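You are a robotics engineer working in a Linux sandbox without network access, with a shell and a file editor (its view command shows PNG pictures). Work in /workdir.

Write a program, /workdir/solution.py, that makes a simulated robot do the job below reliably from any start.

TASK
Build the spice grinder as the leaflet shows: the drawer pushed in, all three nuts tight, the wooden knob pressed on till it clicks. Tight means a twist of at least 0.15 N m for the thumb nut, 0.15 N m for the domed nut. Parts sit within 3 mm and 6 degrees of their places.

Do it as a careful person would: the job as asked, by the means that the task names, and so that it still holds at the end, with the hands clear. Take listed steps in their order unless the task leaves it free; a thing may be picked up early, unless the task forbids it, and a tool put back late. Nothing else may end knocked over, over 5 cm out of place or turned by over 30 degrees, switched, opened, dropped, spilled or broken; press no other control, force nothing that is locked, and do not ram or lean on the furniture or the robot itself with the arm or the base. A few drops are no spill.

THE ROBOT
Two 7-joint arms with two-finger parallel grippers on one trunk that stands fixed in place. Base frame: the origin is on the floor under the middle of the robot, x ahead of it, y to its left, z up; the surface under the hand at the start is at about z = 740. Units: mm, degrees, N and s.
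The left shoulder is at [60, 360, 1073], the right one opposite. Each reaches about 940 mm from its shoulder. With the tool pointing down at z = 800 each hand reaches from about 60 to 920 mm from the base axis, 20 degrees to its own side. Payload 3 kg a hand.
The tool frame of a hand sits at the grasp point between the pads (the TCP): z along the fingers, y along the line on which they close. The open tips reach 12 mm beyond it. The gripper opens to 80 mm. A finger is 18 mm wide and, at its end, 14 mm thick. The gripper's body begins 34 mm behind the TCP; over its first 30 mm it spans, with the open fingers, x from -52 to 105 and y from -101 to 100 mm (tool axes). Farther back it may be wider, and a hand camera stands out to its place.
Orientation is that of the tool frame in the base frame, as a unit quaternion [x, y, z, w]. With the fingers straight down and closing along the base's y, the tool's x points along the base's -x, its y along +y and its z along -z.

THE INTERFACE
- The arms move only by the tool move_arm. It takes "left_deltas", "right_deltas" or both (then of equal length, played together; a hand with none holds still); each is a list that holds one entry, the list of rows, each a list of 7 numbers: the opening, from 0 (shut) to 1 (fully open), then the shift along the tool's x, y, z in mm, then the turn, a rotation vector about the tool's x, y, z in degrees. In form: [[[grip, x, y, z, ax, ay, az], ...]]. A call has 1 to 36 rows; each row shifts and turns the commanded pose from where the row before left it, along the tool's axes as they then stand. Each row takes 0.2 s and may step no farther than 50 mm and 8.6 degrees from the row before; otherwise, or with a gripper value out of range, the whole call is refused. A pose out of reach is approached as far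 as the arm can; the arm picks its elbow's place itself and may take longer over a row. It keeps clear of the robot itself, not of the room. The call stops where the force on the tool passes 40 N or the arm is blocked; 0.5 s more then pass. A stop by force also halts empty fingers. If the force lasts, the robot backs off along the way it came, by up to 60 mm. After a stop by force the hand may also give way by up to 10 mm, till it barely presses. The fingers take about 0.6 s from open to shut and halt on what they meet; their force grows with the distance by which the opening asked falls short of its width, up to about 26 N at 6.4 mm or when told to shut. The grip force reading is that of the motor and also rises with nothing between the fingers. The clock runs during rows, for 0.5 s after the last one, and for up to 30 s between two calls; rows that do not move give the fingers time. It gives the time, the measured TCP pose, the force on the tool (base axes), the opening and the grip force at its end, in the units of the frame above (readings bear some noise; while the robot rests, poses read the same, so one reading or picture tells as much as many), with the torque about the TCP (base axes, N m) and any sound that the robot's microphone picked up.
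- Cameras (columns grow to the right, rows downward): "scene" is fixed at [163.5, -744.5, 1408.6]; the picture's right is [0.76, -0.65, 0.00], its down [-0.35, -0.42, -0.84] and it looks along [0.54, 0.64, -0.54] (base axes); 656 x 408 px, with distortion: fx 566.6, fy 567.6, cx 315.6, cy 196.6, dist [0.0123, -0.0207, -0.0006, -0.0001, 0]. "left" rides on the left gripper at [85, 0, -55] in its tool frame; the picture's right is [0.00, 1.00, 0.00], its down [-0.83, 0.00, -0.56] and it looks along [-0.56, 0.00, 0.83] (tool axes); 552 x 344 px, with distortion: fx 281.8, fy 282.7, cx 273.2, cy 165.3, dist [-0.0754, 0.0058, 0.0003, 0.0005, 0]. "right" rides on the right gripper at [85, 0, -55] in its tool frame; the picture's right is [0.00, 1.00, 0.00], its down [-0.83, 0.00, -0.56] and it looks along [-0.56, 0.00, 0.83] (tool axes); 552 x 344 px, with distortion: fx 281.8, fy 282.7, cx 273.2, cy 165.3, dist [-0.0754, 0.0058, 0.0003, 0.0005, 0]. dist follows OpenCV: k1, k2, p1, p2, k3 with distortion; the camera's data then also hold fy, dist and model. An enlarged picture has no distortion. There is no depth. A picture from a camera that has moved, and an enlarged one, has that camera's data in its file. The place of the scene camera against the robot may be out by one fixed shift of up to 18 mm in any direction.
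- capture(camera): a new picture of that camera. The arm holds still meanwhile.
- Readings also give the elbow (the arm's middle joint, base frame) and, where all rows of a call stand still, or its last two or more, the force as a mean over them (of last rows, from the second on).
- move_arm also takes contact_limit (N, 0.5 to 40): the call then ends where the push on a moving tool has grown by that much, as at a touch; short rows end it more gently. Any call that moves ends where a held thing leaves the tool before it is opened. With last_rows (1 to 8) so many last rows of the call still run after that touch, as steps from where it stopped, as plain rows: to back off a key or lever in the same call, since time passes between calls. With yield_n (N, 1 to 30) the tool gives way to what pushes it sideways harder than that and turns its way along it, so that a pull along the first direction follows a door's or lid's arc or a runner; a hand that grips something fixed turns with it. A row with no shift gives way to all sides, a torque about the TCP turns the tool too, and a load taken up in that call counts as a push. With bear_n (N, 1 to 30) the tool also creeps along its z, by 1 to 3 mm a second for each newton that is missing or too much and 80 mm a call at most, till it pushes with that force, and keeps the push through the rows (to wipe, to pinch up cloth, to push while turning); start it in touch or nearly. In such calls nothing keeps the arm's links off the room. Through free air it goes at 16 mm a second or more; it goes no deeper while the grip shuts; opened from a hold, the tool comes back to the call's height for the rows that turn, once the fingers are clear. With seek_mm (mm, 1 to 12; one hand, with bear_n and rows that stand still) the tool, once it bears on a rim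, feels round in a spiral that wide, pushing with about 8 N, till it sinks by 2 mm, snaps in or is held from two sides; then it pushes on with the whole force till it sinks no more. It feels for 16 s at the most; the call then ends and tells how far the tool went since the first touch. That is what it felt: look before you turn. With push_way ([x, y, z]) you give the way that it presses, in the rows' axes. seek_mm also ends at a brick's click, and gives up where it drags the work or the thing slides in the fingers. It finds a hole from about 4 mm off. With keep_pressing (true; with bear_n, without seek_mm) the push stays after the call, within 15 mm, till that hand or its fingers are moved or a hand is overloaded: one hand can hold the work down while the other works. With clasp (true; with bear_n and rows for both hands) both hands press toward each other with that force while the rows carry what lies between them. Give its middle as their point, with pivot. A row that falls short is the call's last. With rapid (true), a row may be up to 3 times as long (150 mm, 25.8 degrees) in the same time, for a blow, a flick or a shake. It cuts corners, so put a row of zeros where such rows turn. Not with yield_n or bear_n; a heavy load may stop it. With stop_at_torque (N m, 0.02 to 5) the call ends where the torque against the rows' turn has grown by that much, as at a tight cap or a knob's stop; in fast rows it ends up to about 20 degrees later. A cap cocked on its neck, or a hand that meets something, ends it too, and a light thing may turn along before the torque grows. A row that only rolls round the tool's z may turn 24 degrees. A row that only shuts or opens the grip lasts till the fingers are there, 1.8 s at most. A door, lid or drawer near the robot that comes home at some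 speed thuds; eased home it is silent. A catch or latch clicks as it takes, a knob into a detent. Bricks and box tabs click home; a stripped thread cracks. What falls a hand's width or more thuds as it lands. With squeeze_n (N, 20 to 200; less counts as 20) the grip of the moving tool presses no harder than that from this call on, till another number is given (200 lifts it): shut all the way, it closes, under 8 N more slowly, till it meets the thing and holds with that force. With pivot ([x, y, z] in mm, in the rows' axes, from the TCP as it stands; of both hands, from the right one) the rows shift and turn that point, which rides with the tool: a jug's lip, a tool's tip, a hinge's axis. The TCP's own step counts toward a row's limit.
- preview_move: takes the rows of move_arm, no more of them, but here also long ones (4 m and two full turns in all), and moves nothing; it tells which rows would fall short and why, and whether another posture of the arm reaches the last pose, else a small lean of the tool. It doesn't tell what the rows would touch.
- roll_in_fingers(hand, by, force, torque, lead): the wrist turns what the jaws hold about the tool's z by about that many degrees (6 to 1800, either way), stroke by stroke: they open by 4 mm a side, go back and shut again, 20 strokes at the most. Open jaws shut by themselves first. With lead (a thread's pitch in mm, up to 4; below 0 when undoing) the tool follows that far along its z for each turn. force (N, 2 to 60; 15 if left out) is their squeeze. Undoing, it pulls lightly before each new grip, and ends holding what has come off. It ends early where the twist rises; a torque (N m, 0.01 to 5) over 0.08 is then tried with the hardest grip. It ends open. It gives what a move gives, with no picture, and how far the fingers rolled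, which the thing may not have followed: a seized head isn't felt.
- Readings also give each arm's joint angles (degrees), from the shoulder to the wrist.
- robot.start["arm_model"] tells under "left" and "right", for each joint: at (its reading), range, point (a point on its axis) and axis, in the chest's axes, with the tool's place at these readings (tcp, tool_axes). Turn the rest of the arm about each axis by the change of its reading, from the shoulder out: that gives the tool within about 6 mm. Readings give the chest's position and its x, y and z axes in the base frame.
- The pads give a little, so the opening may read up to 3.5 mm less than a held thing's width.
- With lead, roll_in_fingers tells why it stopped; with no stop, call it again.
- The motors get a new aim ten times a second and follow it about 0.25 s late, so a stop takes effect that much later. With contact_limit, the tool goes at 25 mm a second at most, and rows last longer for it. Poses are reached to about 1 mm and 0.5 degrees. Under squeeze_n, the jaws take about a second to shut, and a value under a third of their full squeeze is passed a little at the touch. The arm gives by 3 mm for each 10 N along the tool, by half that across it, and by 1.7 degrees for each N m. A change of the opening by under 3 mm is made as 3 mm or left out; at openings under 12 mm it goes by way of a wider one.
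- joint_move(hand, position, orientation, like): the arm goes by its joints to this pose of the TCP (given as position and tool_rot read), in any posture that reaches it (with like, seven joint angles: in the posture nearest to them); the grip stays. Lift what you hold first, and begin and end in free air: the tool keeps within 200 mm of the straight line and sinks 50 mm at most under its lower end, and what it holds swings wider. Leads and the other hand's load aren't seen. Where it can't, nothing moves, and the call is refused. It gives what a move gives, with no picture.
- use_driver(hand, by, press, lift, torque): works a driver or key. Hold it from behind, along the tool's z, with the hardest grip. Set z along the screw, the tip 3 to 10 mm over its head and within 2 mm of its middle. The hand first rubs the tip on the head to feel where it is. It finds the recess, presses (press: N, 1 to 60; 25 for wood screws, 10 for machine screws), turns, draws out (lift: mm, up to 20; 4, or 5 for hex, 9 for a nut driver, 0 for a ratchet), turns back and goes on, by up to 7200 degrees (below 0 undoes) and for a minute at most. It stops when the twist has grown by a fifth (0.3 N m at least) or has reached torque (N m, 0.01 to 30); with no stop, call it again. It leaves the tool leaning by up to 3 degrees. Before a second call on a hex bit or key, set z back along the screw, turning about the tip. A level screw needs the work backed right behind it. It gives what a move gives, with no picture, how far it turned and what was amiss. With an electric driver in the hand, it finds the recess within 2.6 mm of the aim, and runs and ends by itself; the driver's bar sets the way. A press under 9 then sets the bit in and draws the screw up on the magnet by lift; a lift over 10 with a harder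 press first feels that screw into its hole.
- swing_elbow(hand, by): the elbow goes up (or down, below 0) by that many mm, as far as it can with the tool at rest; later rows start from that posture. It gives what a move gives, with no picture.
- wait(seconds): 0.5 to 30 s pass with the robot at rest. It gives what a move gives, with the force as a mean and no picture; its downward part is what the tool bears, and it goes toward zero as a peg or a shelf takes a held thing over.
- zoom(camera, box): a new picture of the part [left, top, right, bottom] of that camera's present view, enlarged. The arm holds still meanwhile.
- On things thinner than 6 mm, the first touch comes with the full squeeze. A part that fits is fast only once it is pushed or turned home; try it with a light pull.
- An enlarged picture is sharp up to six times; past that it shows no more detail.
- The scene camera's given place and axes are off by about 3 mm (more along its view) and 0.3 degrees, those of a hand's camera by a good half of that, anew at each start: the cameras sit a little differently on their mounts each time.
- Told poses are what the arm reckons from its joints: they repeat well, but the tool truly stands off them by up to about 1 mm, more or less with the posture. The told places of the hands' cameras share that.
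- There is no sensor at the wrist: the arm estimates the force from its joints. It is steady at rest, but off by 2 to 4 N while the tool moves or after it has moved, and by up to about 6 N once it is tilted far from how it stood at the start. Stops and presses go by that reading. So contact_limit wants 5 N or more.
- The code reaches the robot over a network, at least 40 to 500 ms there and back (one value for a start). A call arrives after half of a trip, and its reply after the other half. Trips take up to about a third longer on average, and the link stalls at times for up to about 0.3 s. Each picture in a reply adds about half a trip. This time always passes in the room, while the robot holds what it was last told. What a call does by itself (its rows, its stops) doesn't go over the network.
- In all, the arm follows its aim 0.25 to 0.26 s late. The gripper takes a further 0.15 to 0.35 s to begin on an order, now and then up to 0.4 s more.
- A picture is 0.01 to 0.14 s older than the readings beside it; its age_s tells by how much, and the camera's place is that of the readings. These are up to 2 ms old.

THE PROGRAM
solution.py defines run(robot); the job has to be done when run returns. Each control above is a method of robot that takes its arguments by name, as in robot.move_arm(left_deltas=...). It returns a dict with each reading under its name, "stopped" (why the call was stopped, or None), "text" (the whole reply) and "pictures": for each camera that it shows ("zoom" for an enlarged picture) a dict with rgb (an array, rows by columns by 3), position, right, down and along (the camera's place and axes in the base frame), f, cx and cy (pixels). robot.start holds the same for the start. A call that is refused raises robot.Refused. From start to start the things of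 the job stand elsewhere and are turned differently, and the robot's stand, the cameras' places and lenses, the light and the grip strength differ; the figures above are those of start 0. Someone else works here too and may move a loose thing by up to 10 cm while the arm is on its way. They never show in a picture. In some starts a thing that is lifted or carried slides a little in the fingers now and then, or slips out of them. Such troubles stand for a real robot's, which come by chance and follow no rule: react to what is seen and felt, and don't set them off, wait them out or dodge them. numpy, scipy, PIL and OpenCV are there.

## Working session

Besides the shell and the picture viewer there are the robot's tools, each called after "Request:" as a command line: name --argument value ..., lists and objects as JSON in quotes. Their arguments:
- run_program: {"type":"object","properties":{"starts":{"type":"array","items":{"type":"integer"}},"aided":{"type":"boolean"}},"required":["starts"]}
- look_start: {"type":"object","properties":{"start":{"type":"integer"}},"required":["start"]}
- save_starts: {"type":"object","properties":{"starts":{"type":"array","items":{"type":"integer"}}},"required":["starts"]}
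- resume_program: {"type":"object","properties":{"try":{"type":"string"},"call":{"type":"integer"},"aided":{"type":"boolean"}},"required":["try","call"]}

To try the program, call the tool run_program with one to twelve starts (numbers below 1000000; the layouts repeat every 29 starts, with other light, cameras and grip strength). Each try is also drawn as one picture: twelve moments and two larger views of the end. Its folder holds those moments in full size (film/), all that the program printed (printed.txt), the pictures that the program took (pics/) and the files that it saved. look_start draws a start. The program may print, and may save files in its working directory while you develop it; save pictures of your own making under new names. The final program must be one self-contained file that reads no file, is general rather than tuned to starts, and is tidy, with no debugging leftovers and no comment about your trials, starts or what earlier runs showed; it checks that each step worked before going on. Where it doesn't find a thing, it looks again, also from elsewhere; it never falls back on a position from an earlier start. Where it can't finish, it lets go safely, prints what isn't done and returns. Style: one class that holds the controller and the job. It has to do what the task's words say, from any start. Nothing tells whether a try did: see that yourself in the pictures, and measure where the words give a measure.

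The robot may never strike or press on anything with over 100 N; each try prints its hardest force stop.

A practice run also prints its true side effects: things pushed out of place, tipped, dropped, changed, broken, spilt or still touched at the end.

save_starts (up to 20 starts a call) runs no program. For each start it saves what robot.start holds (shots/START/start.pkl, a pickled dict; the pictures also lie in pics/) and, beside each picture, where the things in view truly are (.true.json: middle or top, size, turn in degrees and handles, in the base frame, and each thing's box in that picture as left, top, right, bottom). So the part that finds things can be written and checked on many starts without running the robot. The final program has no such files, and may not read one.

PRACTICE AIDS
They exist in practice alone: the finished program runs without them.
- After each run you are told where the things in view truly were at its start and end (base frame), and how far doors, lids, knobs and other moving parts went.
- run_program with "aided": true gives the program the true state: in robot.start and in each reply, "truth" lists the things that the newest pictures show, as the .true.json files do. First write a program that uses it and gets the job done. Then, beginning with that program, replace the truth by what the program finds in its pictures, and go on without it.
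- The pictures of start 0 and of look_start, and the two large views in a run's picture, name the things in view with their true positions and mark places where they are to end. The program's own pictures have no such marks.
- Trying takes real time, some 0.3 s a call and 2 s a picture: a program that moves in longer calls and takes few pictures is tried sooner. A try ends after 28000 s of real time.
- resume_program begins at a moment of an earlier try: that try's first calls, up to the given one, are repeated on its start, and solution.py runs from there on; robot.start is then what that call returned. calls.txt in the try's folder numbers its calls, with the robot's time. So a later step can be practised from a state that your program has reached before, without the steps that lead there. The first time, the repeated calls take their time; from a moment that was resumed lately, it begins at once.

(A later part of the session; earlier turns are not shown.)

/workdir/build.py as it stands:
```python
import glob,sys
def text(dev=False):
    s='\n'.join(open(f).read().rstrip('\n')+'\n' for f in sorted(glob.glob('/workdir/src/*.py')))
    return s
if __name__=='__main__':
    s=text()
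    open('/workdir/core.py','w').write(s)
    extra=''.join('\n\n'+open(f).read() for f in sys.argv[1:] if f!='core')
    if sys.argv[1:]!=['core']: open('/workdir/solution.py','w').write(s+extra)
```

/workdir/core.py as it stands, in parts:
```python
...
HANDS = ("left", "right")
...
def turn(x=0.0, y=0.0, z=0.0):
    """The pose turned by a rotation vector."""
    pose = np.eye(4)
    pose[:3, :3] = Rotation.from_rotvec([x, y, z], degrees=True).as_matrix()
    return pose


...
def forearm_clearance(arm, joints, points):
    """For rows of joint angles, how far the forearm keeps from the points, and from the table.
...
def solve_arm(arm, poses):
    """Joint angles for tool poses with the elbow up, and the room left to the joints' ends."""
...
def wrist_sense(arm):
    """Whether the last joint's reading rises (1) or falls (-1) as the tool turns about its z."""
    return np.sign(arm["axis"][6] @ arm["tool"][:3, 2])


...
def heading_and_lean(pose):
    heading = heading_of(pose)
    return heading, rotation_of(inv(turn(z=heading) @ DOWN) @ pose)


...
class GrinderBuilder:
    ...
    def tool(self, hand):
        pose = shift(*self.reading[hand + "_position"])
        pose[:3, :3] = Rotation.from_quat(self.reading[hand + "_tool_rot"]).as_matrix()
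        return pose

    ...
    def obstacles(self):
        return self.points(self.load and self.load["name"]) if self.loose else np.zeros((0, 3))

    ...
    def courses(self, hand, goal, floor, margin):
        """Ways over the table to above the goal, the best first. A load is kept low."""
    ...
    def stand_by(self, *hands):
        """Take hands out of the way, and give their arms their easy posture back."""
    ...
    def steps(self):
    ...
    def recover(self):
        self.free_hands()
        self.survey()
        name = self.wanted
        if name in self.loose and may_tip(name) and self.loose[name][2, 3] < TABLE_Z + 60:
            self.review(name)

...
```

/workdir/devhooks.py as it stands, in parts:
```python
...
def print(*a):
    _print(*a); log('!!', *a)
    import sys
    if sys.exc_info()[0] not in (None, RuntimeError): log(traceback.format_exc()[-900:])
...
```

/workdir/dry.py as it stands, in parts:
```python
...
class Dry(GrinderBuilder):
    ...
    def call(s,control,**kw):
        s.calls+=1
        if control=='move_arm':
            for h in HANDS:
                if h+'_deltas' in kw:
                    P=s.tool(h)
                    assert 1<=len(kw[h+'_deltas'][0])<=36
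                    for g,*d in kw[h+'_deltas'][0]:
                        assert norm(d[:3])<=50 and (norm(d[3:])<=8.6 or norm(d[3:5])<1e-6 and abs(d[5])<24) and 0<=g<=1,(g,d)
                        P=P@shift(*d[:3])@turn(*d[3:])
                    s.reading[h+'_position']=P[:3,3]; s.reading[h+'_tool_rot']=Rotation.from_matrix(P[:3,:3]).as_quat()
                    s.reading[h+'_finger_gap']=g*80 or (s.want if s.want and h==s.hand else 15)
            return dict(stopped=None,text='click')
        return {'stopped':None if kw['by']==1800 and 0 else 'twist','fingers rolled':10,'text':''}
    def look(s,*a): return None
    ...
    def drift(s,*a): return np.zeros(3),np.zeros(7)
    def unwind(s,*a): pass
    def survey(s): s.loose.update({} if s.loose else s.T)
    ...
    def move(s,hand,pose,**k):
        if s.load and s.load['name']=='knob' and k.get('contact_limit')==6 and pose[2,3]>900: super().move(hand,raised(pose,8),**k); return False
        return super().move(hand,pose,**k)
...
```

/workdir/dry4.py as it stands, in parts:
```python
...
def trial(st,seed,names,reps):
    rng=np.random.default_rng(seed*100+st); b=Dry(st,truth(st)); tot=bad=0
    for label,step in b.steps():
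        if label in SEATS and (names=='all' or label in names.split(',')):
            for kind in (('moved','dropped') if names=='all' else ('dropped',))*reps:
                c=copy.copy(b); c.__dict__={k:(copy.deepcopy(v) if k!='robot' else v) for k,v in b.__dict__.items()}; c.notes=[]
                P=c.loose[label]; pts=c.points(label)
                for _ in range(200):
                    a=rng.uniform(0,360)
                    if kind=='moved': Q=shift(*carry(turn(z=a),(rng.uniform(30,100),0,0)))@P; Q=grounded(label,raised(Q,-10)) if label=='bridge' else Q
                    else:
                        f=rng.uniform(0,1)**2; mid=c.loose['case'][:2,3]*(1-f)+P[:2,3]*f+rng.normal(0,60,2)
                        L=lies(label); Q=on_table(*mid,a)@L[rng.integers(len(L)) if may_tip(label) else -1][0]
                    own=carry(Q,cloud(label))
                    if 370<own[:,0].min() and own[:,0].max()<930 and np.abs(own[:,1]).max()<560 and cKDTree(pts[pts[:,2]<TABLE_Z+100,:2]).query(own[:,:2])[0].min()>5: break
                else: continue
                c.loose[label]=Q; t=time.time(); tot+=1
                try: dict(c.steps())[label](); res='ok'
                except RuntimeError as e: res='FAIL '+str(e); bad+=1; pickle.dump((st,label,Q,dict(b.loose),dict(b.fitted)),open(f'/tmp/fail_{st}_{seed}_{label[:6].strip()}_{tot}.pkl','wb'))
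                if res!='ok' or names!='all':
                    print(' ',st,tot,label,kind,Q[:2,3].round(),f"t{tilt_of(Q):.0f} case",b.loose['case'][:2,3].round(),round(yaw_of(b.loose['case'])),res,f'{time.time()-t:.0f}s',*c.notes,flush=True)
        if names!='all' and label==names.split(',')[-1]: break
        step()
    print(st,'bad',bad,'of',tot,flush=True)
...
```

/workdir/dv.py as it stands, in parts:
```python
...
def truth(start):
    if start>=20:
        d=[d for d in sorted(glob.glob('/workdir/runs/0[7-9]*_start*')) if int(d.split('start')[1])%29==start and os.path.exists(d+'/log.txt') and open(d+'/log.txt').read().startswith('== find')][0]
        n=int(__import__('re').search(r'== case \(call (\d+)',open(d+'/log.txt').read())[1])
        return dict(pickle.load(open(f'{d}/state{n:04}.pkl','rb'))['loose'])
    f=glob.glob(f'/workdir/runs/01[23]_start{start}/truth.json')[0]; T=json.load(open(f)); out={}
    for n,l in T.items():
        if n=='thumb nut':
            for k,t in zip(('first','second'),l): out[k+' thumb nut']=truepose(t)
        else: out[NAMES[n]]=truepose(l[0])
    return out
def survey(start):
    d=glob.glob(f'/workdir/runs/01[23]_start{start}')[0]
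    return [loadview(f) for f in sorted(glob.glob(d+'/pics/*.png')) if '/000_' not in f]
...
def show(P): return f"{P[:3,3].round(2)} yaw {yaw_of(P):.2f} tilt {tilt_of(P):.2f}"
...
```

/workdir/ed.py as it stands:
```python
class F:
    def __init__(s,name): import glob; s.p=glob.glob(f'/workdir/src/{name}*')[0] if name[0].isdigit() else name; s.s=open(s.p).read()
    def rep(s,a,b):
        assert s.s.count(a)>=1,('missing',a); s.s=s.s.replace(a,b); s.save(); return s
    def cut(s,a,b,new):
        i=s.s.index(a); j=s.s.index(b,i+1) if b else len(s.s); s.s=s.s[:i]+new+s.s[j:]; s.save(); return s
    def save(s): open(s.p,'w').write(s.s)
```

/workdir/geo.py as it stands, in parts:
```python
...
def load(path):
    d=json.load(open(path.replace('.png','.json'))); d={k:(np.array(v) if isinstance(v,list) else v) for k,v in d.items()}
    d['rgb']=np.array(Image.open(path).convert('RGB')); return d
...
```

Request:
run_program --starts '[22,24,25,26,27,28]' --aided true

```text
start 22: the program ran to its end; ended at 541 s after 299 calls; force stops 0; side effects: none; picture: runs/075_start22/film.png
truly, at the start (base frame, mm): spice grinder case middle [746.0, -19.0, 813.0], turned -82.0 degrees; grinder drawer middle [655.0, 253.0, 762.0], turned 108.0 degrees; grinding ring middle [824.0, 115.0, 751.0], turned -168.0 degrees; cone shaft middle [862.0, 265.0, 791.0], turned -106.0 degrees; copper hopper middle [799.0, 389.0, 761.0], turned -85.0 degrees; iron bridge middle [786.0, -209.0, 754.0], turned -62.0 degrees; white bushing middle [672.0, -384.0, 747.0], turned 77.0 degrees; notched collar middle [579.0, -41.0, 744.0], turned -123.0 degrees; red crank middle [422.0, -75.0, 752.0], turned 67.0 degrees; thumb nut middle [605.0, -307.0, 747.0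], turned 26.0 degrees; thumb nut middle [577.0, -244.0, 747.0], turned -84.0 degrees; domed nut middle [533.0, -107.0, 749.0], turned -158.0 degrees; wooden knob middle [591.0, -404.0, 754.0], turned 155.0 degrees
truly, at the end (base frame, mm): spice grinder case middle [746.0, -19.0, 813.0], turned -82.0 degrees; grinder drawer middle [655.0, 253.0, 762.0], turned 108.0 degrees; grinding ring middle [824.0, 115.0, 751.0], turned -168.0 degrees; cone shaft middle [862.0, 265.0, 791.0], turned -106.0 degrees; copper hopper middle [799.0, 389.0, 761.0], turned -85.0 degrees; iron bridge middle [786.0, -209.0, 754.0], turned -62.0 degrees; white bushing middle [672.0, -384.0, 747.0], turned 77.0 degrees; notched collar middle [579.0, -41.0, 744.0], turned -123.0 degrees; red crank middle [398.0, 148.0, 752.0], turned 29.0 degrees; thumb nut middle [605.0, -307.0, 747.0], turned 26.0 degrees; thumb nut middle [577.0, -244.0, 747.0], turned -84.0 degrees; domed nut middle [533.0, -107.0, 749.0], turned -158.0 degrees; wooden knob middle [591.0, -404.0, 754.0], turned 155.0 degrees
toss: the crank is not where it was
toss: cannot unpack non-iterable NoneType object

start 24: the program ran to its end; ended at 625 s after 311 calls; force stops 0; side effects: none; picture: runs/075_start24/film.png
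truly, at the start (base frame, mm): spice grinder case middle [759.0, 79.0, 813.0], turned -21.0 degrees; grinder drawer middle [492.0, 254.0, 762.0], turned 67.0 degrees; grinding ring middle [532.0, 50.0, 751.0], turned -78.0 degrees; cone shaft middle [720.0, 312.0, 791.0], turned -105.0 degrees; copper hopper middle [909.0, 256.0, 761.0], turned 112.0 degrees; iron bridge middle [730.0, -211.0, 754.0], turned -95.0 degrees; white bushing middle [838.0, -220.0, 747.0], turned 138.0 degrees; notched collar middle [693.0, -95.0, 744.0], turned -11.0 degrees; red crank middle [399.0, -25.0, 752.0], turned 67.0 degrees; thumb nut middle [405.0, -275.0, 747.0], turned 87.0 degrees; thumb nut middle [841.0, -143.0, 747.0], turned -150.0 degrees; domed nut middle [568.0, -65.0, 749.0], turned -53.0 degrees; wooden knob middle [480.0, -195.0, 754.0], turned -142.0 degrees; grinder parts rest middle [702.0, -208.0, 745.0], turned -95.0 degrees
truly, at the end (base frame, mm): spice grinder case middle [759.0, 79.0, 813.0], turned -21.0 degrees; grinder drawer middle [492.0, 254.0, 762.0], turned 67.0 degrees; grinding ring middle [532.0, 50.0, 751.0], turned -78.0 degrees; cone shaft middle [720.0, 312.0, 791.0], turned -105.0 degrees; copper hopper middle [909.0, 256.0, 761.0], turned 112.0 degrees; iron bridge middle [730.0, -211.0, 754.0], turned -95.0 degrees; white bushing middle [838.0, -220.0, 747.0], turned 138.0 degrees; notched collar middle [693.0, -95.0, 744.0], turned -11.0 degrees; red crank middle [454.0, 21.0, 752.0], turned -122.0 degrees; thumb nut middle [405.0, -275.0, 747.0], turned 87.0 degrees; thumb nut middle [841.0, -143.0, 747.0], turned -150.0 degrees; domed nut middle [568.0, -65.0, 749.0], turned -53.0 degrees; wooden knob middle [480.0, -195.0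, 754.0], turned -142.0 degrees; grinder parts rest middle [702.0, -208.0, 745.0], turned -95.0 degrees
toss: there is no free path for the right hand
toss: cannot unpack non-iterable NoneType object
toss: cannot unpack non-iterable NoneType object
toss: cannot unpack non-iterable NoneType object
toss: cannot unpack non-iterable NoneType object
toss: cannot unpack non-iterable NoneType object
toss: cannot unpack non-iterable NoneType object
toss: cannot unpack non-iterable NoneType object
toss: cannot unpack non-iterable NoneType object

start 25: the program ran to its end; ended at 735 s after 476 calls; force stops 0; side effects: none; picture: runs/075_start25/film.png
truly, at the start (base frame, mm): spice grinder case middle [881.0, -14.0, 813.0], turned 32.0 degrees; grinder drawer middle [662.0, 101.0, 762.0], turned -96.0 degrees; grinding ring middle [431.0, 191.0, 751.0], turned -61.0 degrees; cone shaft middle [751.0, 193.0, 791.0], turned -100.0 degrees; copper hopper middle [630.0, 263.0, 761.0], turned 172.0 degrees; iron bridge middle [771.0, -312.0, 754.0], turned -97.0 degrees; white bushing middle [517.0, -181.0, 747.0], turned -162.0 degrees; notched collar middle [633.0, -140.0, 744.0], turned -3.0 degrees; red crank middle [598.0, -82.0, 752.0], turned 34.0 degrees; thumb nut middle [480.0, -38.0, 747.0], turned 118.0 degrees; thumb nut middle [779.0, -191.0, 747.0], turned 144.0 degrees; domed nut middle [574.0, -452.0, 749.0], turned -139.0 degrees; wooden knob middle [708.0, -92.0, 754.0], turned 17.0 degrees; grinder parts rest middle [744.0, -309.0, 745.0], turned -97.0 degrees
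truly, at the end (base frame, mm): spice grinder case middle [881.0, -14.0, 813.0], turned 32.0 degrees; grinder drawer middle [662.0, 101.0, 762.0], turned -96.0 degrees; grinding ring middle [431.0, 191.0, 751.0], turned -61.0 degrees; cone shaft middle [751.0, 193.0, 791.0], turned -100.0 degrees; copper hopper middle [630.0, 263.0, 761.0], turned 172.0 degrees; iron bridge middle [771.0, -312.0, 754.0], turned -97.0 degrees; white bushing middle [517.0, -181.0, 747.0], turned -162.0 degrees; notched collar middle [633.0, -140.0, 744.0], turned -3.0 degrees; red crank middle [594.0, -315.0, 752.0], turned -114.0 degrees; thumb nut middle [480.0, -38.0, 747.0], turned 118.0 degrees; thumb nut middle [779.0, -191.0, 747.0], turned 144.0 degrees; domed nut middle [578.0, -464.0, 749.0], turned -142.0 degrees; wooden knob middle [708.0, -92.0, 754.0], turned 17.0 degrees; grinder parts rest middle [744.0, -309.0, 745.0], turned -97.0 degrees
toss: cannot unpack non-iterable NoneType object
toss: cannot unpack non-iterable NoneType object
toss: cannot unpack non-iterable NoneType object
toss: cannot unpack non-iterable NoneType object
toss: cannot unpack non-iterable NoneType object
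toss: cannot unpack non-iterable NoneType object
toss: cannot unpack non-iterable NoneType object

start 26: the program ran to its end; ended at 691 s after 424 calls; force stops 0; side effects: none; picture: runs/075_start26/film.png
truly, at the start (base frame, mm): spice grinder case middle [800.0, 106.0, 813.0], turned -60.0 degrees; grinder drawer middle [609.0, 151.0, 762.0], turned -121.0 degrees; grinding ring middle [609.0, 312.0, 751.0], turned -119.0 degrees; cone shaft middle [776.0, 281.0, 791.0], turned -59.0 degrees; copper hopper middle [772.0, 378.0, 761.0], turned 167.0 degrees; iron bridge middle [765.0, -117.0, 754.0], turned -84.0 degrees; white bushing middle [606.0, -51.0, 747.0], turned -111.0 degrees; notched collar middle [683.0, -240.0, 744.0], turned 95.0 degrees; red crank middle [539.0, -93.0, 752.0], turned -74.0 degrees; thumb nut middle [822.0, -302.0, 747.0], turned 44.0 degrees; thumb nut middle [527.0, -195.0, 747.0], turned 52.0 degrees; domed nut middle [621.0, -306.0, 749.0], turned -176.0 degrees; wooden knob middle [636.0, 31.0, 754.0], turned 4.0 degrees; grinder parts rest middle [738.0, -120.0, 745.0], turned -84.0 degrees
truly, at the end (base frame, mm): spice grinder case middle [800.0, 106.0, 813.0], turned -60.0 degrees; grinder drawer middle [609.0, 151.0, 762.0], turned -121.0 degrees; grinding ring middle [609.0, 312.0, 751.0], turned -119.0 degrees; cone shaft middle [776.0, 281.0, 791.0], turned -59.0 degrees; copper hopper middle [772.0, 378.0, 761.0], turned 167.0 degrees; iron bridge middle [765.0, -117.0, 754.0], turned -84.0 degrees; white bushing middle [606.0, -51.0, 747.0], turned -111.0 degrees; notched collar middle [683.0, -240.0, 744.0], turned 95.0 degrees; red crank middle [503.0, -57.0, 752.0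], turned 111.0 degrees; thumb nut middle [822.0, -302.0, 747.0], turned 44.0 degrees; thumb nut middle [527.0, -195.0, 747.0], turned 52.0 degrees; domed nut middle [621.0, -306.0, 749.0], turned -176.0 degrees; wooden knob middle [636.0, 31.0, 754.0], turned 4.0 degrees; grinder parts rest middle [738.0, -120.0, 745.0], turned -84.0 degrees
toss: cannot unpack non-iterable NoneType object
toss: the right hand was stopped on its way
toss: there is no free path for the right hand

start 27: the program ran to its end; ended at 631 s after 343 calls; force stops 0; side effects: none; picture: runs/075_start27/film.png
truly, at the start (base frame, mm): spice grinder case middle [799.0, 105.0, 813.0], turned -104.0 degrees; grinder drawer middle [689.0, 318.0, 762.0], turned 54.0 degrees; grinding ring middle [764.0, 454.0, 751.0], turned 111.0 degrees; cone shaft middle [901.0, 245.0, 791.0], turned -122.0 degrees; copper hopper middle [512.0, 415.0, 761.0], turned -133.0 degrees; iron bridge middle [838.0, -111.0, 754.0], turned -103.0 degrees; white bushing middle [755.0, -204.0, 747.0], turned -102.0 degrees; notched collar middle [537.0, 272.0, 744.0], turned 135.0 degrees; red crank middle [490.0, -139.0, 752.0], turned -149.0 degrees; thumb nut middle [489.0, -35.0, 747.0], turned -64.0 degrees; thumb nut middle [609.0, -77.0, 747.0], turned -21.0 degrees; domed nut middle [685.0, -30.0, 749.0], turned 158.0 degrees; wooden knob middle [665.0, 63.0, 754.0], turned -9.0 degrees; grinder parts rest middle [810.0, -104.0, 745.0], turned -103.0 degrees
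truly, at the end (base frame, mm): spice grinder case middle [799.0, 105.0, 813.0], turned -104.0 degrees; grinder drawer middle [689.0, 318.0, 762.0], turned 54.0 degrees; grinding ring middle [764.0, 454.0, 751.0], turned 111.0 degrees; cone shaft middle [901.0, 245.0, 791.0], turned -122.0 degrees; copper hopper middle [512.0, 415.0, 761.0], turned -133.0 degrees; iron bridge middle [838.0, -111.0, 754.0], turned -103.0 degrees; white bushing middle [755.0, -204.0, 747.0], turned -102.0 degrees; notched collar middle [537.0, 272.0, 744.0], turned 135.0 degrees; red crank middle [582.0, -218.0, 752.0], turned 137.0 degrees; thumb nut middle [489.0, -35.0, 747.0], turned -64.0 degrees; thumb nut middle [609.0, -77.0, 747.0], turned -21.0 degrees; domed nut middle [685.0, -30.0, 749.0], turned 158.0 degrees; wooden knob middle [665.0, 63.0, 754.0], turned -9.0 degrees
toss: cannot unpack non-iterable NoneType object
toss: cannot unpack non-iterable NoneType object
toss: cannot unpack non-iterable NoneType object
toss: cannot unpack non-iterable NoneType object
toss: cannot unpack non-iterable NoneType object
toss: cannot unpack non-iterable NoneType object
toss: cannot unpack non-iterable NoneType object
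toss: cannot unpack non-iterable NoneType object

start 28: the program ran to its end; ended at 452 s after 287 calls; force stops 0; side effects: none; picture: runs/075_start28/film.png
truly, at the start (base frame, mm): spice grinder case middle [771.0, 116.0, 813.0], turned -1.0 degrees; grinder drawer middle [530.0, 208.0, 762.0], turned 178.0 degrees; grinding ring middle [560.0, 375.0, 751.0], turned 152.0 degrees; cone shaft middle [708.0, 217.0, 791.0], turned -88.0 degrees; copper hopper middle [700.0, 426.0, 761.0], turned -162.0 degrees; iron bridge middle [813.0, -205.0, 754.0], turned -109.0 degrees; white bushing middle [832.0, -75.0, 747.0], turned 143.0 degrees; notched collar middle [605.0, 29.0, 744.0], turned -72.0 degrees; red crank middle [614.0, -351.0, 752.0], turned -21.0 degrees; thumb nut middle [433.0, -209.0, 747.0], turned 75.0 degrees; thumb nut middle [608.0, -61.0, 747.0], turned -88.0 degrees; domed nut middle [498.0, -10.0, 749.0], turned -177.0 degrees; wooden knob middle [649.0, -146.0, 754.0], turned 130.0 degrees; grinder parts rest middle [787.0, -196.0, 745.0], turned -109.0 degrees
truly, at the end (base frame, mm): spice grinder case middle [771.0, 116.0, 813.0], turned -1.0 degrees; grinder drawer middle [530.0, 208.0, 762.0], turned 178.0 degrees; grinding ring middle [560.0, 375.0, 751.0], turned 152.0 degrees; cone shaft middle [708.0, 217.0, 791.0], turned -88.0 degrees; copper hopper middle [700.0, 426.0, 761.0], turned -162.0 degrees; iron bridge middle [813.0, -205.0, 754.0], turned -109.0 degrees; white bushing middle [832.0, -75.0, 747.0], turned 143.0 degrees; notched collar middle [605.0, 29.0, 744.0], turned -72.0 degrees; red crank middle [660.0, -340.0, 752.0], turned 134.0 degrees; thumb nut middle [433.0,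 -209.0, 747.0], turned 75.0 degrees; thumb nut middle [608.0, -61.0, 747.0], turned -88.0 degrees; domed nut middle [498.0, -10.0, 749.0], turned -177.0 degrees; wooden knob middle [649.0, -146.0, 754.0], turned 130.0 degrees; grinder parts rest middle [787.0, -196.0, 745.0], turned -109.0 degrees
```

```bash
cd /workdir; for s in 22 24 25 26 27 28; do echo "#### $s"; grep -h "TOSS\|STATE\|UNPL\|^ pick\|put down\|  gap\|^!!" runs/075_start$s/log.txt | grep -v unpack | awk '/== toss/{next} {print}' | cut -c1-150; done
```

```text
#### 22
 pick crank right at [ 403. -117.  754.] heading 67 lean [0. 0. 0.]
!! toss: the crank is not where it was
 pick crank right at [ 423. -208.  754.] heading 67 lean [0. 0. 0.]
  gap 21.6
TOSS 60.97276006040077
STATE true [447.0, 86.0, 752.0] yaw 90.0 tilt 0 | seen [448.53  42.28 740.  ] y89.80 t0.00
 pick crank left at [449.  42. 754.] heading -90 lean [0. 0. 0.]
  gap 21.6
TOSS 61.092584596958574
STATE true [518.0, 234.0, 752.0] yaw 154.0 tilt 0 | seen [556.86 215.33 740.  ] y153.86 t0.00
 pick crank left at [557. 214. 754.] heading -26 lean [-0.  0. -0.]
  gap 21.6
TOSS -72.35917733092245
STATE true [454.0, 142.0, 752.0] yaw -153.0 tilt 0 | seen [492.5  161.53 740.  ] y-152.66 t0.00
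 pick crank left at [493. 162. 754.] heading 27 lean [ 0. -0.  0.]
  gap 21.6
TOSS -100.44465164225274
STATE true [398.0, 148.0, 752.0] yaw 29.0 tilt 0 | seen [359.84 127.15 740.  ] y28.47 t0.00
#### 24
 pick crank right at [382. -66. 754.] heading 67 lean [ 0.  0. -0.]
  gap 21.6
!! toss: there is no free path for the right hand
 put down [396.4 -60.  740. ] y0.00 t0.00
 pick crank right at [397. -59. 754.] heading 179 lean [-0. -0. -0.]
  gap 21.6
TOSS -65.90008208815074
STATE true [454.0, 21.0, 752.0] yaw -122.0 tilt 0 | seen [477.05  57.05 740.  ] y-121.91 t0.00
#### 25
 pick crank right at [ 562. -107.  754.] heading 34 lean [-0.  0.  0.]
  gap 21.6
TOSS 106.13832138883117
STATE true [481.0, -338.0, 750.0] yaw -17.0 tilt 90 | seen [ 441.61 -313.79  751.48] y-19.20 t90.98
 pick crank right at [ 521. -359.  754.] heading 73 lean [-2. -1.  0.]
  gap 6.9
 put down [ 412.71 -285.63  746.95] y-45.00 t40.00
STATE true [442.0, -318.0, 752.0] yaw -46.0 tilt 0 | seen [ 411.1  -287.71  740.  ] y-45.88 t0.00
 pick crank right at [ 411. -288.  754.] heading 134 lean [0. 0. 0.]
  gap 21.6
TOSS -100.78326768988616
STATE true [540.0, -344.0, 750.0] yaw 157.0 tilt 90 | seen [ 584.05 -349.79  751.38] y159.42 t91.26
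 pick crank right at [ 494. -335.  754.] heading 68 lean [ 2. -1.  0.]
  gap 6.9
 put down [ 594.37 -347.29  746.95] y135.00 t40.00
STATE true [561.0, -318.0, 752.0] yaw 136.0 tilt 0 | seen [ 591.07 -348.85  740.92] y135.53 t4.82
 pick crank right at [ 591. -349.  754.] heading -44 lean [-0.  0. -0.]
  gap 21.6
TOSS -70.84889889669387
STATE true [554.0, -272.0, 752.0] yaw -116.0 tilt 0 | seen [ 573.26 -234.35  740.  ] y-116.40 t0.00
 pick crank right at [ 573. -234.  754.] heading 64 lean [-0.  0. -0.]
  gap 21.6
TOSS -65.65122729225573
STATE true [594.0, -315.0, 752.0] yaw -114.0 tilt 0 | seen [ 610.3  -276.05  740.  ] y-114.22 t0.00
#### 26
 pick crank right at [527. -51. 758.] heading 106 lean [0. 0. 0.]
  gap 21.7
TOSS -100.14425385560834
STATE true [498.0, -87.0, 750.0] yaw 162.0 tilt 90 | seen [543.37 -88.81 751.84] y164.48 t91.16
 pick crank right at [452. -81. 755.] heading 72 lean [ 2. -1.  0.]
  gap 6.8
 put down [474.37 -87.29 746.95] y135.00 t40.00
STATE true [440.0, -58.0, 752.0] yaw 137.0 tilt 0 | seen [472.01 -86.75 740.77] y136.62 t3.92
 pick crank right at [472. -86. 754.] heading -43 lean [0. 0. 0.]
  gap 21.7
TOSS 72.46403971505686
STATE true [461.0, -30.0, 745.0] yaw -179.0 tilt 171 | seen [508.08 -28.65 751.05] y17.96 t170.97
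 pick crank right at [418. -28. 762.] heading -0 lean [  7. -21.   0.]
  gap 15.6
 put down [427.19 -47.19 750.15] y-45.00 t60.00
STATE true [448.0, -68.0, 752.0] yaw -46.0 tilt 0 | seen [418.37 -35.04 740.  ] y-45.94 t0.00
 pick crank right at [418. -35. 754.] heading 134 lean [ 0.  0. -0.]
  gap 21.7
!! toss: the right hand was stopped on its way
 put down [503.6 -60.  740. ] y180.00 t0.00
 pick crank right at [506. -59. 754.] heading 0 lean [0. 0. 0.]
  gap 21.7
!! toss: there is no free path for the right hand
 put down [483.6  -0.  740. ] y180.00 t0.00
 pick crank right at [484.   0. 754.] heading -0 lean [ 0.  0. -0.]
  gap 21.7
TOSS -74.17880692342659
STATE true [417.0, -30.0, 752.0] yaw -171.0 tilt 0 | seen [461.47 -22.09 740.  ] y-171.48 t0.00
 pick crank left at [461. -22. 754.] heading 9 lean [0. 0. 0.]
  gap 21.7
TOSS 64.03801578678753
STATE true [503.0, -57.0, 752.0] yaw 111.0 tilt 0 | seen [520.21 -94.9  740.  ] y110.94 t0.00
#### 27
 pick crank right at [ 527. -117.  754.] heading 31 lean [-0. -0. -0.]
  gap 21.7
TOSS -100.92729685971024
STATE true [493.0, -137.0, 752.0] yaw 157.0 tilt 0 | seen [ 532.02 -153.14  740.  ] y157.20 t0.00
 pick crank right at [ 532. -153.  754.] heading -23 lean [0. 0. 0.]
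  gap 21.7
TOSS 69.95226515101623
STATE true [613.0, -199.0, 750.0] yaw -108.0 tilt 90 | seen [ 614.14 -154.89  754.46] y-103.43 t90.34
 pick crank right at [ 607. -246.  755.] heading 163 lean [ 4. -0.  0.]
  gap 6.9
 put down [ 614.37 -247.29  746.95] y135.00 t40.00
STATE true [582.0, -218.0, 752.0] yaw 137.0 tilt 0 | seen [ 612.09 -247.3   741.03] y137.10 t5.32
#### 28
 pick crank right at [ 571. -336.  754.] heading -21 lean [0. 0. 0.]
  gap 21.6
TOSS -73.75188466102249
STATE true [529.0, -380.0, 750.0] yaw 145.0 tilt 90 | seen [ 571.95 -394.14  752.04] y147.88 t91.53
 pick crank right at [ 487. -361.  755.] heading 55 lean [ 2. -2. -0.]
  gap 6.6
 put down [ 614.37 -407.29  746.95] y135.00 t40.00
STATE true [583.0, -378.0, 752.0] yaw 135.0 tilt 0 | seen [ 613.6  -409.65  740.  ] y135.24 t0.00
 pick crank right at [ 614. -410.  754.] heading -45 lean [0. 0. 0.]
  gap 21.6
TOSS -100.52206775602323
STATE true [659.0, -329.0, 752.0] yaw 16.0 tilt 0 | seen [ 617.11 -341.28  740.  ] y16.17 t0.00
 pick crank right at [ 617. -341.  754.] heading 16 lean [0. 0. 0.]
  gap 21.6
TOSS 106.69606020302601
STATE true [589.0, -329.0, 752.0] yaw 139.0 tilt 0 | seen [ 621.71 -358.58  740.  ] y138.95 t0.00
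 pick crank right at [ 622. -359.  754.] heading -41 lean [-0.  0.  0.]
  gap 21.6
TOSS 68.59372688360271
STATE true [692.0, -216.0, 750.0] yaw 158.0 tilt 90 | seen [ 727.9  -244.01  751.43] y155.39 t89.12
 pick crank right at [ 654. -191.  757.] heading 67 lean [ 2. 19.  0.]
  gap 6.6
 put down [ 687.29 -374.37  746.95] y135.00 t40.00
STATE true [660.0, -340.0, 752.0] yaw 134.0 tilt 0 | seen [ 689.44 -371.03  740.  ] y134.19 t0.00
```

```bash
cd /workdir && export OMP_NUM_THREADS=1 && python - <<'E'
from ed import F
F('dv.py').rep(r"""r'== case \(call (\d+)'""",r"""r'== (?:case|toss) \(call (\d+)'""")
E
python -c "import dv"; rm -f /tmp/fail_*_7_*; (python dry4.py 7 all 1 20 21 22 23 24 25 26 27 28 > o1.txt 2>&1 &); cat > t67.py <<'E'
from dry import *
st,label,Q,loose,fitted=pickle.load(open(sys.argv[1],'rb'))
b=Dry(st,loose); b.survey(); b.fitted=fitted; b.loose[label]=Q
b.stand_by(*HANDS)
_r=b.route
def route(hand,goal,floor):
    try: return _r(hand,goal,floor)
    except RuntimeError:
        start=b.tool(hand); print('ROUTE',hand,show(start),heading_and_lean(start),'->',show(goal),heading_and_lean(goal),floor,b.load and b.load['name'])
        pts=b.obstacles()
        for roomy in (True,False):
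            for course in b.courses(hand,goal,floor,14 if roomy else 4)[:4]:
                j,room=solve_arm(b.arms[hand],np.array([start]+course+[goal])); th,tb=forearm_clearance(b.arms[hand],j,pts)
                print(roomy,len(course),'room',room.round().astype(int).tolist(),'\n  fore',th.round().astype(int).tolist(),'\n  z',[round(p[2,3]) for p in course],'jump',np.abs(np.diff(j,axis=0)).max(axis=0).round())
        raise
b.route=route
try: dict(b.steps())[label]()
except RuntimeError as e: print(e)
print(b.notes)
E
python t67.py /tmp/fail_23_1_crank_4.pkl
```

```text
ROUTE left [ 469.43 -150.57  827.46] yaw -135.00 tilt 90.00 (np.float64(-135.0), array([ 0., 90.,  0.])) -> [548.54 -71.46 975.  ] yaw 0.00 tilt 180.00 (np.float64(45.0), array([0., 0., 0.])) 975.0 None
True 35 room [30, 42, 49, 55, 54, 51, 48, 45, 42, 38, 35, 31, 28, 25, 22, 20, 15, 12, 16, -8, -6, -4, -3, -1, 1, 3, 5, 7, 10, 13, 16, 19, 22, 25, 28, 31, 31] 
  fore [48, 48, 48, 48, 48, 48, 48, 48, 48, 48, 48, 48, 48, 48, 48, 48, 48, 48, 48, 48, 48, 48, 48, 48, 48, 48, 48, 48, 48, 48, 48, 48, 48, 48, 48, 48, 48] 
  z [975, 975, 975, 975, 975, 975, 975, 975, 975, 975, 975, 975, 975, 975, 975, 975, 975, 975, 975, 975, 975, 975, 975, 975, 975, 975, 975, 975, 975, 975, 975, 975, 975, 975, 975] jump [ 34.  19.  30.  14. 127.  30. 342.]
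True 35 room [30, 42, 49, 56, 54, 51, 48, 45, 42, 38, 35, 31, 27, 24, 21, 18, 13, 10, 15, 5, 1, 0, 0, 1, 3, 4, 6, 8, 11, 13, 16, 19, 22, 25, 28, 31, 31] 
  fore [48, 48, 48, 48, 48, 48, 48, 48, 48, 48, 48, 48, 48, 48, 48, 48, 48, 48, 48, 48, 48, 48, 48, 48, 48, 48, 48, 48, 48, 48, 48, 48, 48, 48, 48, 48, 48] 
  z [975, 975, 975, 975, 975, 975, 975, 975, 975, 975, 975, 975, 975, 975, 975, 975, 975, 975, 975, 975, 975, 975, 975, 975, 975, 975, 975, 975, 975, 975, 975, 975, 975, 975, 975] jump [ 35.  19.  27.  14. 141.  34. 322.]
True 35 room [30, 42, 36, 28, 20, 9, -1, -1, -1, -1, -1, -1, -1, -1, -1, -1, -1, -1, -1, -1, -1, -1, -1, 1, 14, 22, 31, 38, 43, 48, 53, 56, 52, 46, 38, 31, 31] 
  fore [48, 48, 48, 48, 48, 48, 48, 48, 48, 48, 48, 48, 48, 48, 37, -7, -26, 48, 48, 48, 48, 48, 48, 48, 48, 48, 48, 48, 48, 48, 48, 48, 48, 48, 48, 48, 48] 
  z [975, 975, 975, 975, 975, 975, 975, 975, 975, 975, 975, 975, 975, 975, 975, 975, 975, 975, 975, 975, 975, 975, 975, 975, 975, 975, 975, 975, 975, 975, 975, 975, 975, 975, 975] jump [ 10.  19.  11.  13.  71.  24. 120.]
True 35 room [30, 42, 36, 29, 22, 13, -1, -1, -1, -1, -1, -1, -1, -1, -1, -1, -1, -1, -1, -1, -1, 10, 20, 28, 34, 39, 44, 48, 52, 55, 58, 59, 52, 46, 38, 31, 31] 
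  fore [48, 48, 48, 48, 48, 48, 48, 48, 48, 48, 48, 48, 48, 48, 48, 48, 48, 48, 48, 48, 48, 48, 48, 48, 48, 48, 48, 48, 48, 48, 48, 48, 48, 48, 48, 48, 48] 
  z [975, 975, 975, 975, 975, 975, 975, 975, 975, 975, 975, 975, 975, 975, 975, 975, 975, 975, 975, 975, 975, 975, 975, 975, 975, 975, 975, 975, 975, 975, 975, 975, 975, 975, 975] jump [ 6. 19.  5. 13. 82. 19. 87.]
False 35 room [30, 42, 49, 55, 54, 51, 48, 45, 42, 38, 35, 31, 28, 25, 22, 20, 15, 12, 16, -8, -6, -4, -3, -1, 1, 3, 5, 7, 10, 13, 16, 19, 22, 25, 28, 31, 31] 
  fore [48, 48, 48, 48, 48, 48, 48, 48, 48, 48, 48, 48, 48, 48, 48, 48, 48, 48, 48, 48, 48, 48, 48, 48, 48, 48, 48, 48, 48, 48, 48, 48, 48, 48, 48, 48, 48] 
  z [975, 975, 975, 975, 975, 975, 975, 975, 975, 975, 975, 975, 975, 975, 975, 975, 975, 975, 975, 975, 975, 975, 975, 975, 975, 975, 975, 975, 975, 975, 975, 975, 975, 975, 975] jump [ 34.  19.  30.  14. 127.  30. 342.]
False 35 room [30, 42, 49, 56, 54, 51, 48, 45, 42, 38, 35, 31, 27, 24, 21, 18, 13, 10, 15, 5, 1, 0, 0, 1, 3, 4, 6, 8, 11, 13, 16, 19, 22, 25, 28, 31, 31] 
  fore [48, 48, 48, 48, 48, 48, 48, 48, 48, 48, 48, 48, 48, 48, 48, 48, 48, 48, 48, 48, 48, 48, 48, 48, 48, 48, 48, 48, 48, 48, 48, 48, 48, 48, 48, 48, 48] 
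  z [975, 975, 975, 975, 975, 975, 975, 975, 975, 975, 975, 975, 975, 975, 975, 975, 975, 975, 975, 975, 975, 975, 975, 975, 975, 975, 975, 975, 975, 975, 975, 975, 975, 975, 975] jump [ 35.  19.  27.  14. 141.  34. 322.]
False 35 room [30, 42, 36, 28, 20, 9, -1, -1, -1, -1, -1, -1, -1, -1, -1, -1, -1, -1, -1, -1, -1, -1, -1, 1, 14, 22, 31, 38, 43, 48, 53, 56, 52, 46, 38, 31, 31] 
  fore [48, 48, 48, 48, 48, 48, 48, 48, 48, 48, 48, 48, 48, 48, 37, -7, -26, 48, 48, 48, 48, 48, 48, 48, 48, 48, 48, 48, 48, 48, 48, 48, 48, 48, 48, 48, 48] 
  z [975, 975, 975, 975, 975, 975, 975, 975, 975, 975, 975, 975, 975, 975, 975, 975, 975, 975, 975, 975, 975, 975, 975, 975, 975, 975, 975, 975, 975, 975, 975, 975, 975, 975, 975] jump [ 10.  19.  11.  13.  71.  24. 120.]
False 35 room [30, 42, 36, 29, 22, 13, -1, -1, -1, -1, -1, -1, -1, -1, -1, -1, -1, -1, -1, -1, -1, 10, 20, 28, 34, 39, 44, 48, 52, 55, 58, 59, 52, 46, 38, 31, 31] 
  fore [48, 48, 48, 48, 48, 48, 48, 48, 48, 48, 48, 48, 48, 48, 48, 48, 48, 48, 48, 48, 48, 48, 48, 48, 48, 48, 48, 48, 48, 48, 48, 48, 48, 48, 48, 48, 48] 
  z [975, 975, 975, 975, 975, 975, 975, 975, 975, 975, 975, 975, 975, 975, 975, 975, 975, 975, 975, 975, 975, 975, 975, 975, 975, 975, 975, 975, 975, 975, 975, 975, 975, 975, 975] jump [ 6. 19.  5. 13. 82. 19. 87.]
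there is no free path for the left hand
['PUSH:r148>[607, 178]', 'crank:l[0, -21]>[533, -87]@-135', 'crank:l']
```

```bash
cd /workdir && export OMP_NUM_THREADS=1 && python - <<'E'
from ed import F
F('dry.py').rep('''        return {'stopped':None if''','''        if control=='joint_move':
            h=kw['hand']; s.reading[h+'_position']=kw['position']; s.reading[h+'_tool_rot']=kw['orientation']
        return {'stopped':None if''').rep('''    def unwind(s,*a): pass''','''    def unwind(s,hand,room):
        s.reading[hand+'_joint angles']=solve_arm(s.arms[hand],[s.tool(hand)])[0][0]
        low,high=s.arms[hand]['range'][6]; w=s.reading[hand+'_joint angles'][6]; a=np.clip(w,low+room,high-room)-w
        if abs(a)>10: s.move(hand,s.tool(hand)@turn(z=a*wrist_sense(s.arms[hand])))''')
F('dry4.py').rep('''                except RuntimeError as e: res='FAIL '+str(e); bad+=1; pickle''','''                except RuntimeError as e:
                    res='FAIL '+str(e); c.mishaps+=[c.approach] if c.approach else []
                    for k in range(2):
                        try: c.recover(); dict(c.steps())[label](); res+=' (retry ok)'; break
                        except RuntimeError as e2: res+=' / '+str(e2); c.mishaps+=[c.approach] if c.approach else []
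                    else: bad+=1
                    pickle''')
E
(python dry4.py 7 all 1 0 1 2 3 4 5 6 7 8 9 10 11 12 13 14 15 16 17 18 19 > o2.txt 2>&1 &); sleep 570; cat o1.txt o2.txt | cut -c1-260
```

```text
  20 9 bridge moved [ 816. -199.] t0 case [640.  60.] -15 FAIL the bridge is out of reach 71s
20 bad 1 of 24
  21 10 bridge dropped [862. -76.] t0 case [660.  20.] 165 FAIL the bridge is out of reach 66s
21 bad 1 of 24
  22 9 bridge moved [ 835. -214.] t0 case [680.  40.] -75 FAIL the bridge is out of reach 22s
22 bad 1 of 24
  23 9 bridge moved [ 823. -226.] t0 case [660. -20.] -165 FAIL the bridge is out of reach 45s
23 bad 1 of 24
24 bad 0 of 24
  0 9 bridge moved [ 821. -240.] t0 case [680.  20.] -150 FAIL the bridge is out of reach / the bridge is out of reach / the bridge is out of reach 164s
0 bad 1 of 24
  1 15 bushing moved [898.  51.] t0 case [620.   0.] 180 FAIL the bushing is out of reach / the bushing is out of reach / the bushing is out of reach 49s
1 bad 1 of 24
  2 9 bridge moved [817. -91.] t0 case [669.  47.] -88 FAIL the bridge is out of reach / the bridge is out of reach / the bridge is out of reach 38s
2 bad 1 of 24
  3 3 ring moved [901.  85.] t0 case [700. -20.] -150 FAIL the ring is out of reach / the ring is out of reach / the ring is out of reach 91s
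```

```bash
cd /workdir && pgrep -fa dry4; tail -n 30 o1.txt; echo ----; tail -n 50 o2.txt; ls; wc -l src/*
```

```text
  20 9 bridge moved [ 816. -199.] t0 case [640.  60.] -15 FAIL the bridge is out of reach 71s
20 bad 1 of 24
  21 10 bridge dropped [862. -76.] t0 case [660.  20.] 165 FAIL the bridge is out of reach 66s
21 bad 1 of 24
  22 9 bridge moved [ 835. -214.] t0 case [680.  40.] -75 FAIL the bridge is out of reach 22s
22 bad 1 of 24
  23 9 bridge moved [ 823. -226.] t0 case [660. -20.] -165 FAIL the bridge is out of reach 45s
23 bad 1 of 24
24 bad 0 of 24
  25 9 bridge moved [ 827. -352.] t0 case [620.  80.] -90 FAIL the bridge is out of reach 57s
----
  0 9 bridge moved [ 821. -240.] t0 case [680.  20.] -150 FAIL the bridge is out of reach / the bridge is out of reach / the bridge is out of reach 164s
0 bad 1 of 24
  1 15 bushing moved [898.  51.] t0 case [620.   0.] 180 FAIL the bushing is out of reach / the bushing is out of reach / the bushing is out of reach 49s
1 bad 1 of 24
  2 9 bridge moved [817. -91.] t0 case [669.  47.] -88 FAIL the bridge is out of reach / the bridge is out of reach / the bridge is out of reach 38s
2 bad 1 of 24
  3 3 ring moved [901.  85.] t0 case [700. -20.] -150 FAIL the ring is out of reach / the ring is out of reach / the ring is out of reach 91s
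a.pkl
a.txt
au.py
b.pkl
b.txt
bias.pkl
build.py
clean_v7.py
core.py
d1.txt
d1_old.txt
d2.txt
d2_old.txt
devhooks.py
dry.py
dry2.py
dry3.py
dry4.py
dry_.py
dv.py
e1.py
e2.py
e3.py
ed.py
fallback_045.py
feat.pkl
fl.txt
geo.py
got0.pkl
got1.pkl
got10.pkl
got11.pkl
got12.pkl
got13.pkl
got14.pkl
got15.pkl
got16.pkl
got17.pkl
got18.pkl
got19.pkl
got2.pkl
got3.pkl
got4.pkl
got5.pkl
got6.pkl
got7.pkl
got8.pkl
got9.pkl
lg.sh
lib0.py
lint.py
m1.png
m2.png
mont.py
o1.txt
o2.txt
p.out
p1.py
p2.py
p3.py
pics
poses.pkl
runs
shots
sm.sh
solution.py
src
src_v1
src_v2
src_v3
src_v4
src_v5
src_v6
src_v7
start0
t1.py
t10.py
t11.py
t12.py
t13.py
t14.py
t15.py
t16.py
t17.py
t18.py
t19.py
t2.py
t20.py
t21.py
t22.py
t23.py
t24.py
t25.py
t26.py
t27.py
t27b.py
t28.py
t29.py
t3.py
t30.py
t31.py
t32.py
t33.py
t34.py
t35.py
t36.py
t37.py
t38.py
t39.py
t4.py
t40.py
t41.py
t42.py
t43.py
t44.py
t45.py
t46.py
t47.py
t48.py
t5.py
t50.py
t51.py
t52.py
t53.py
t54.py
t55.py
t56.py
t57.py
t58.py
t59.py
t6.py
t60.py
t61.py
t62.py
t63.py
t64.py
t65.py
t66.py
t67.py
t7.py
t8.py
t9.py
t_drawer.txt
t_hopper.txt
t_ring.txt
t_shaft.txt
tab.py
tb.txt
tune.py
tune2.py
tune_bushing.pkl
tune_crank.pkl
tune_drawer.pkl
tune_hopper.pkl
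tune_ring.pkl
tune_shaft.pkl
vf.py
vv.py
   209 src/10_geometry.py
    89 src/20_parts.py
   215 src/25_holds.py
   128 src/30_edges.py
   175 src/40_search.py
   165 src/50_arm.py
   553 src/60_robot.py
   906 src/70_job.py
  2440 total
```

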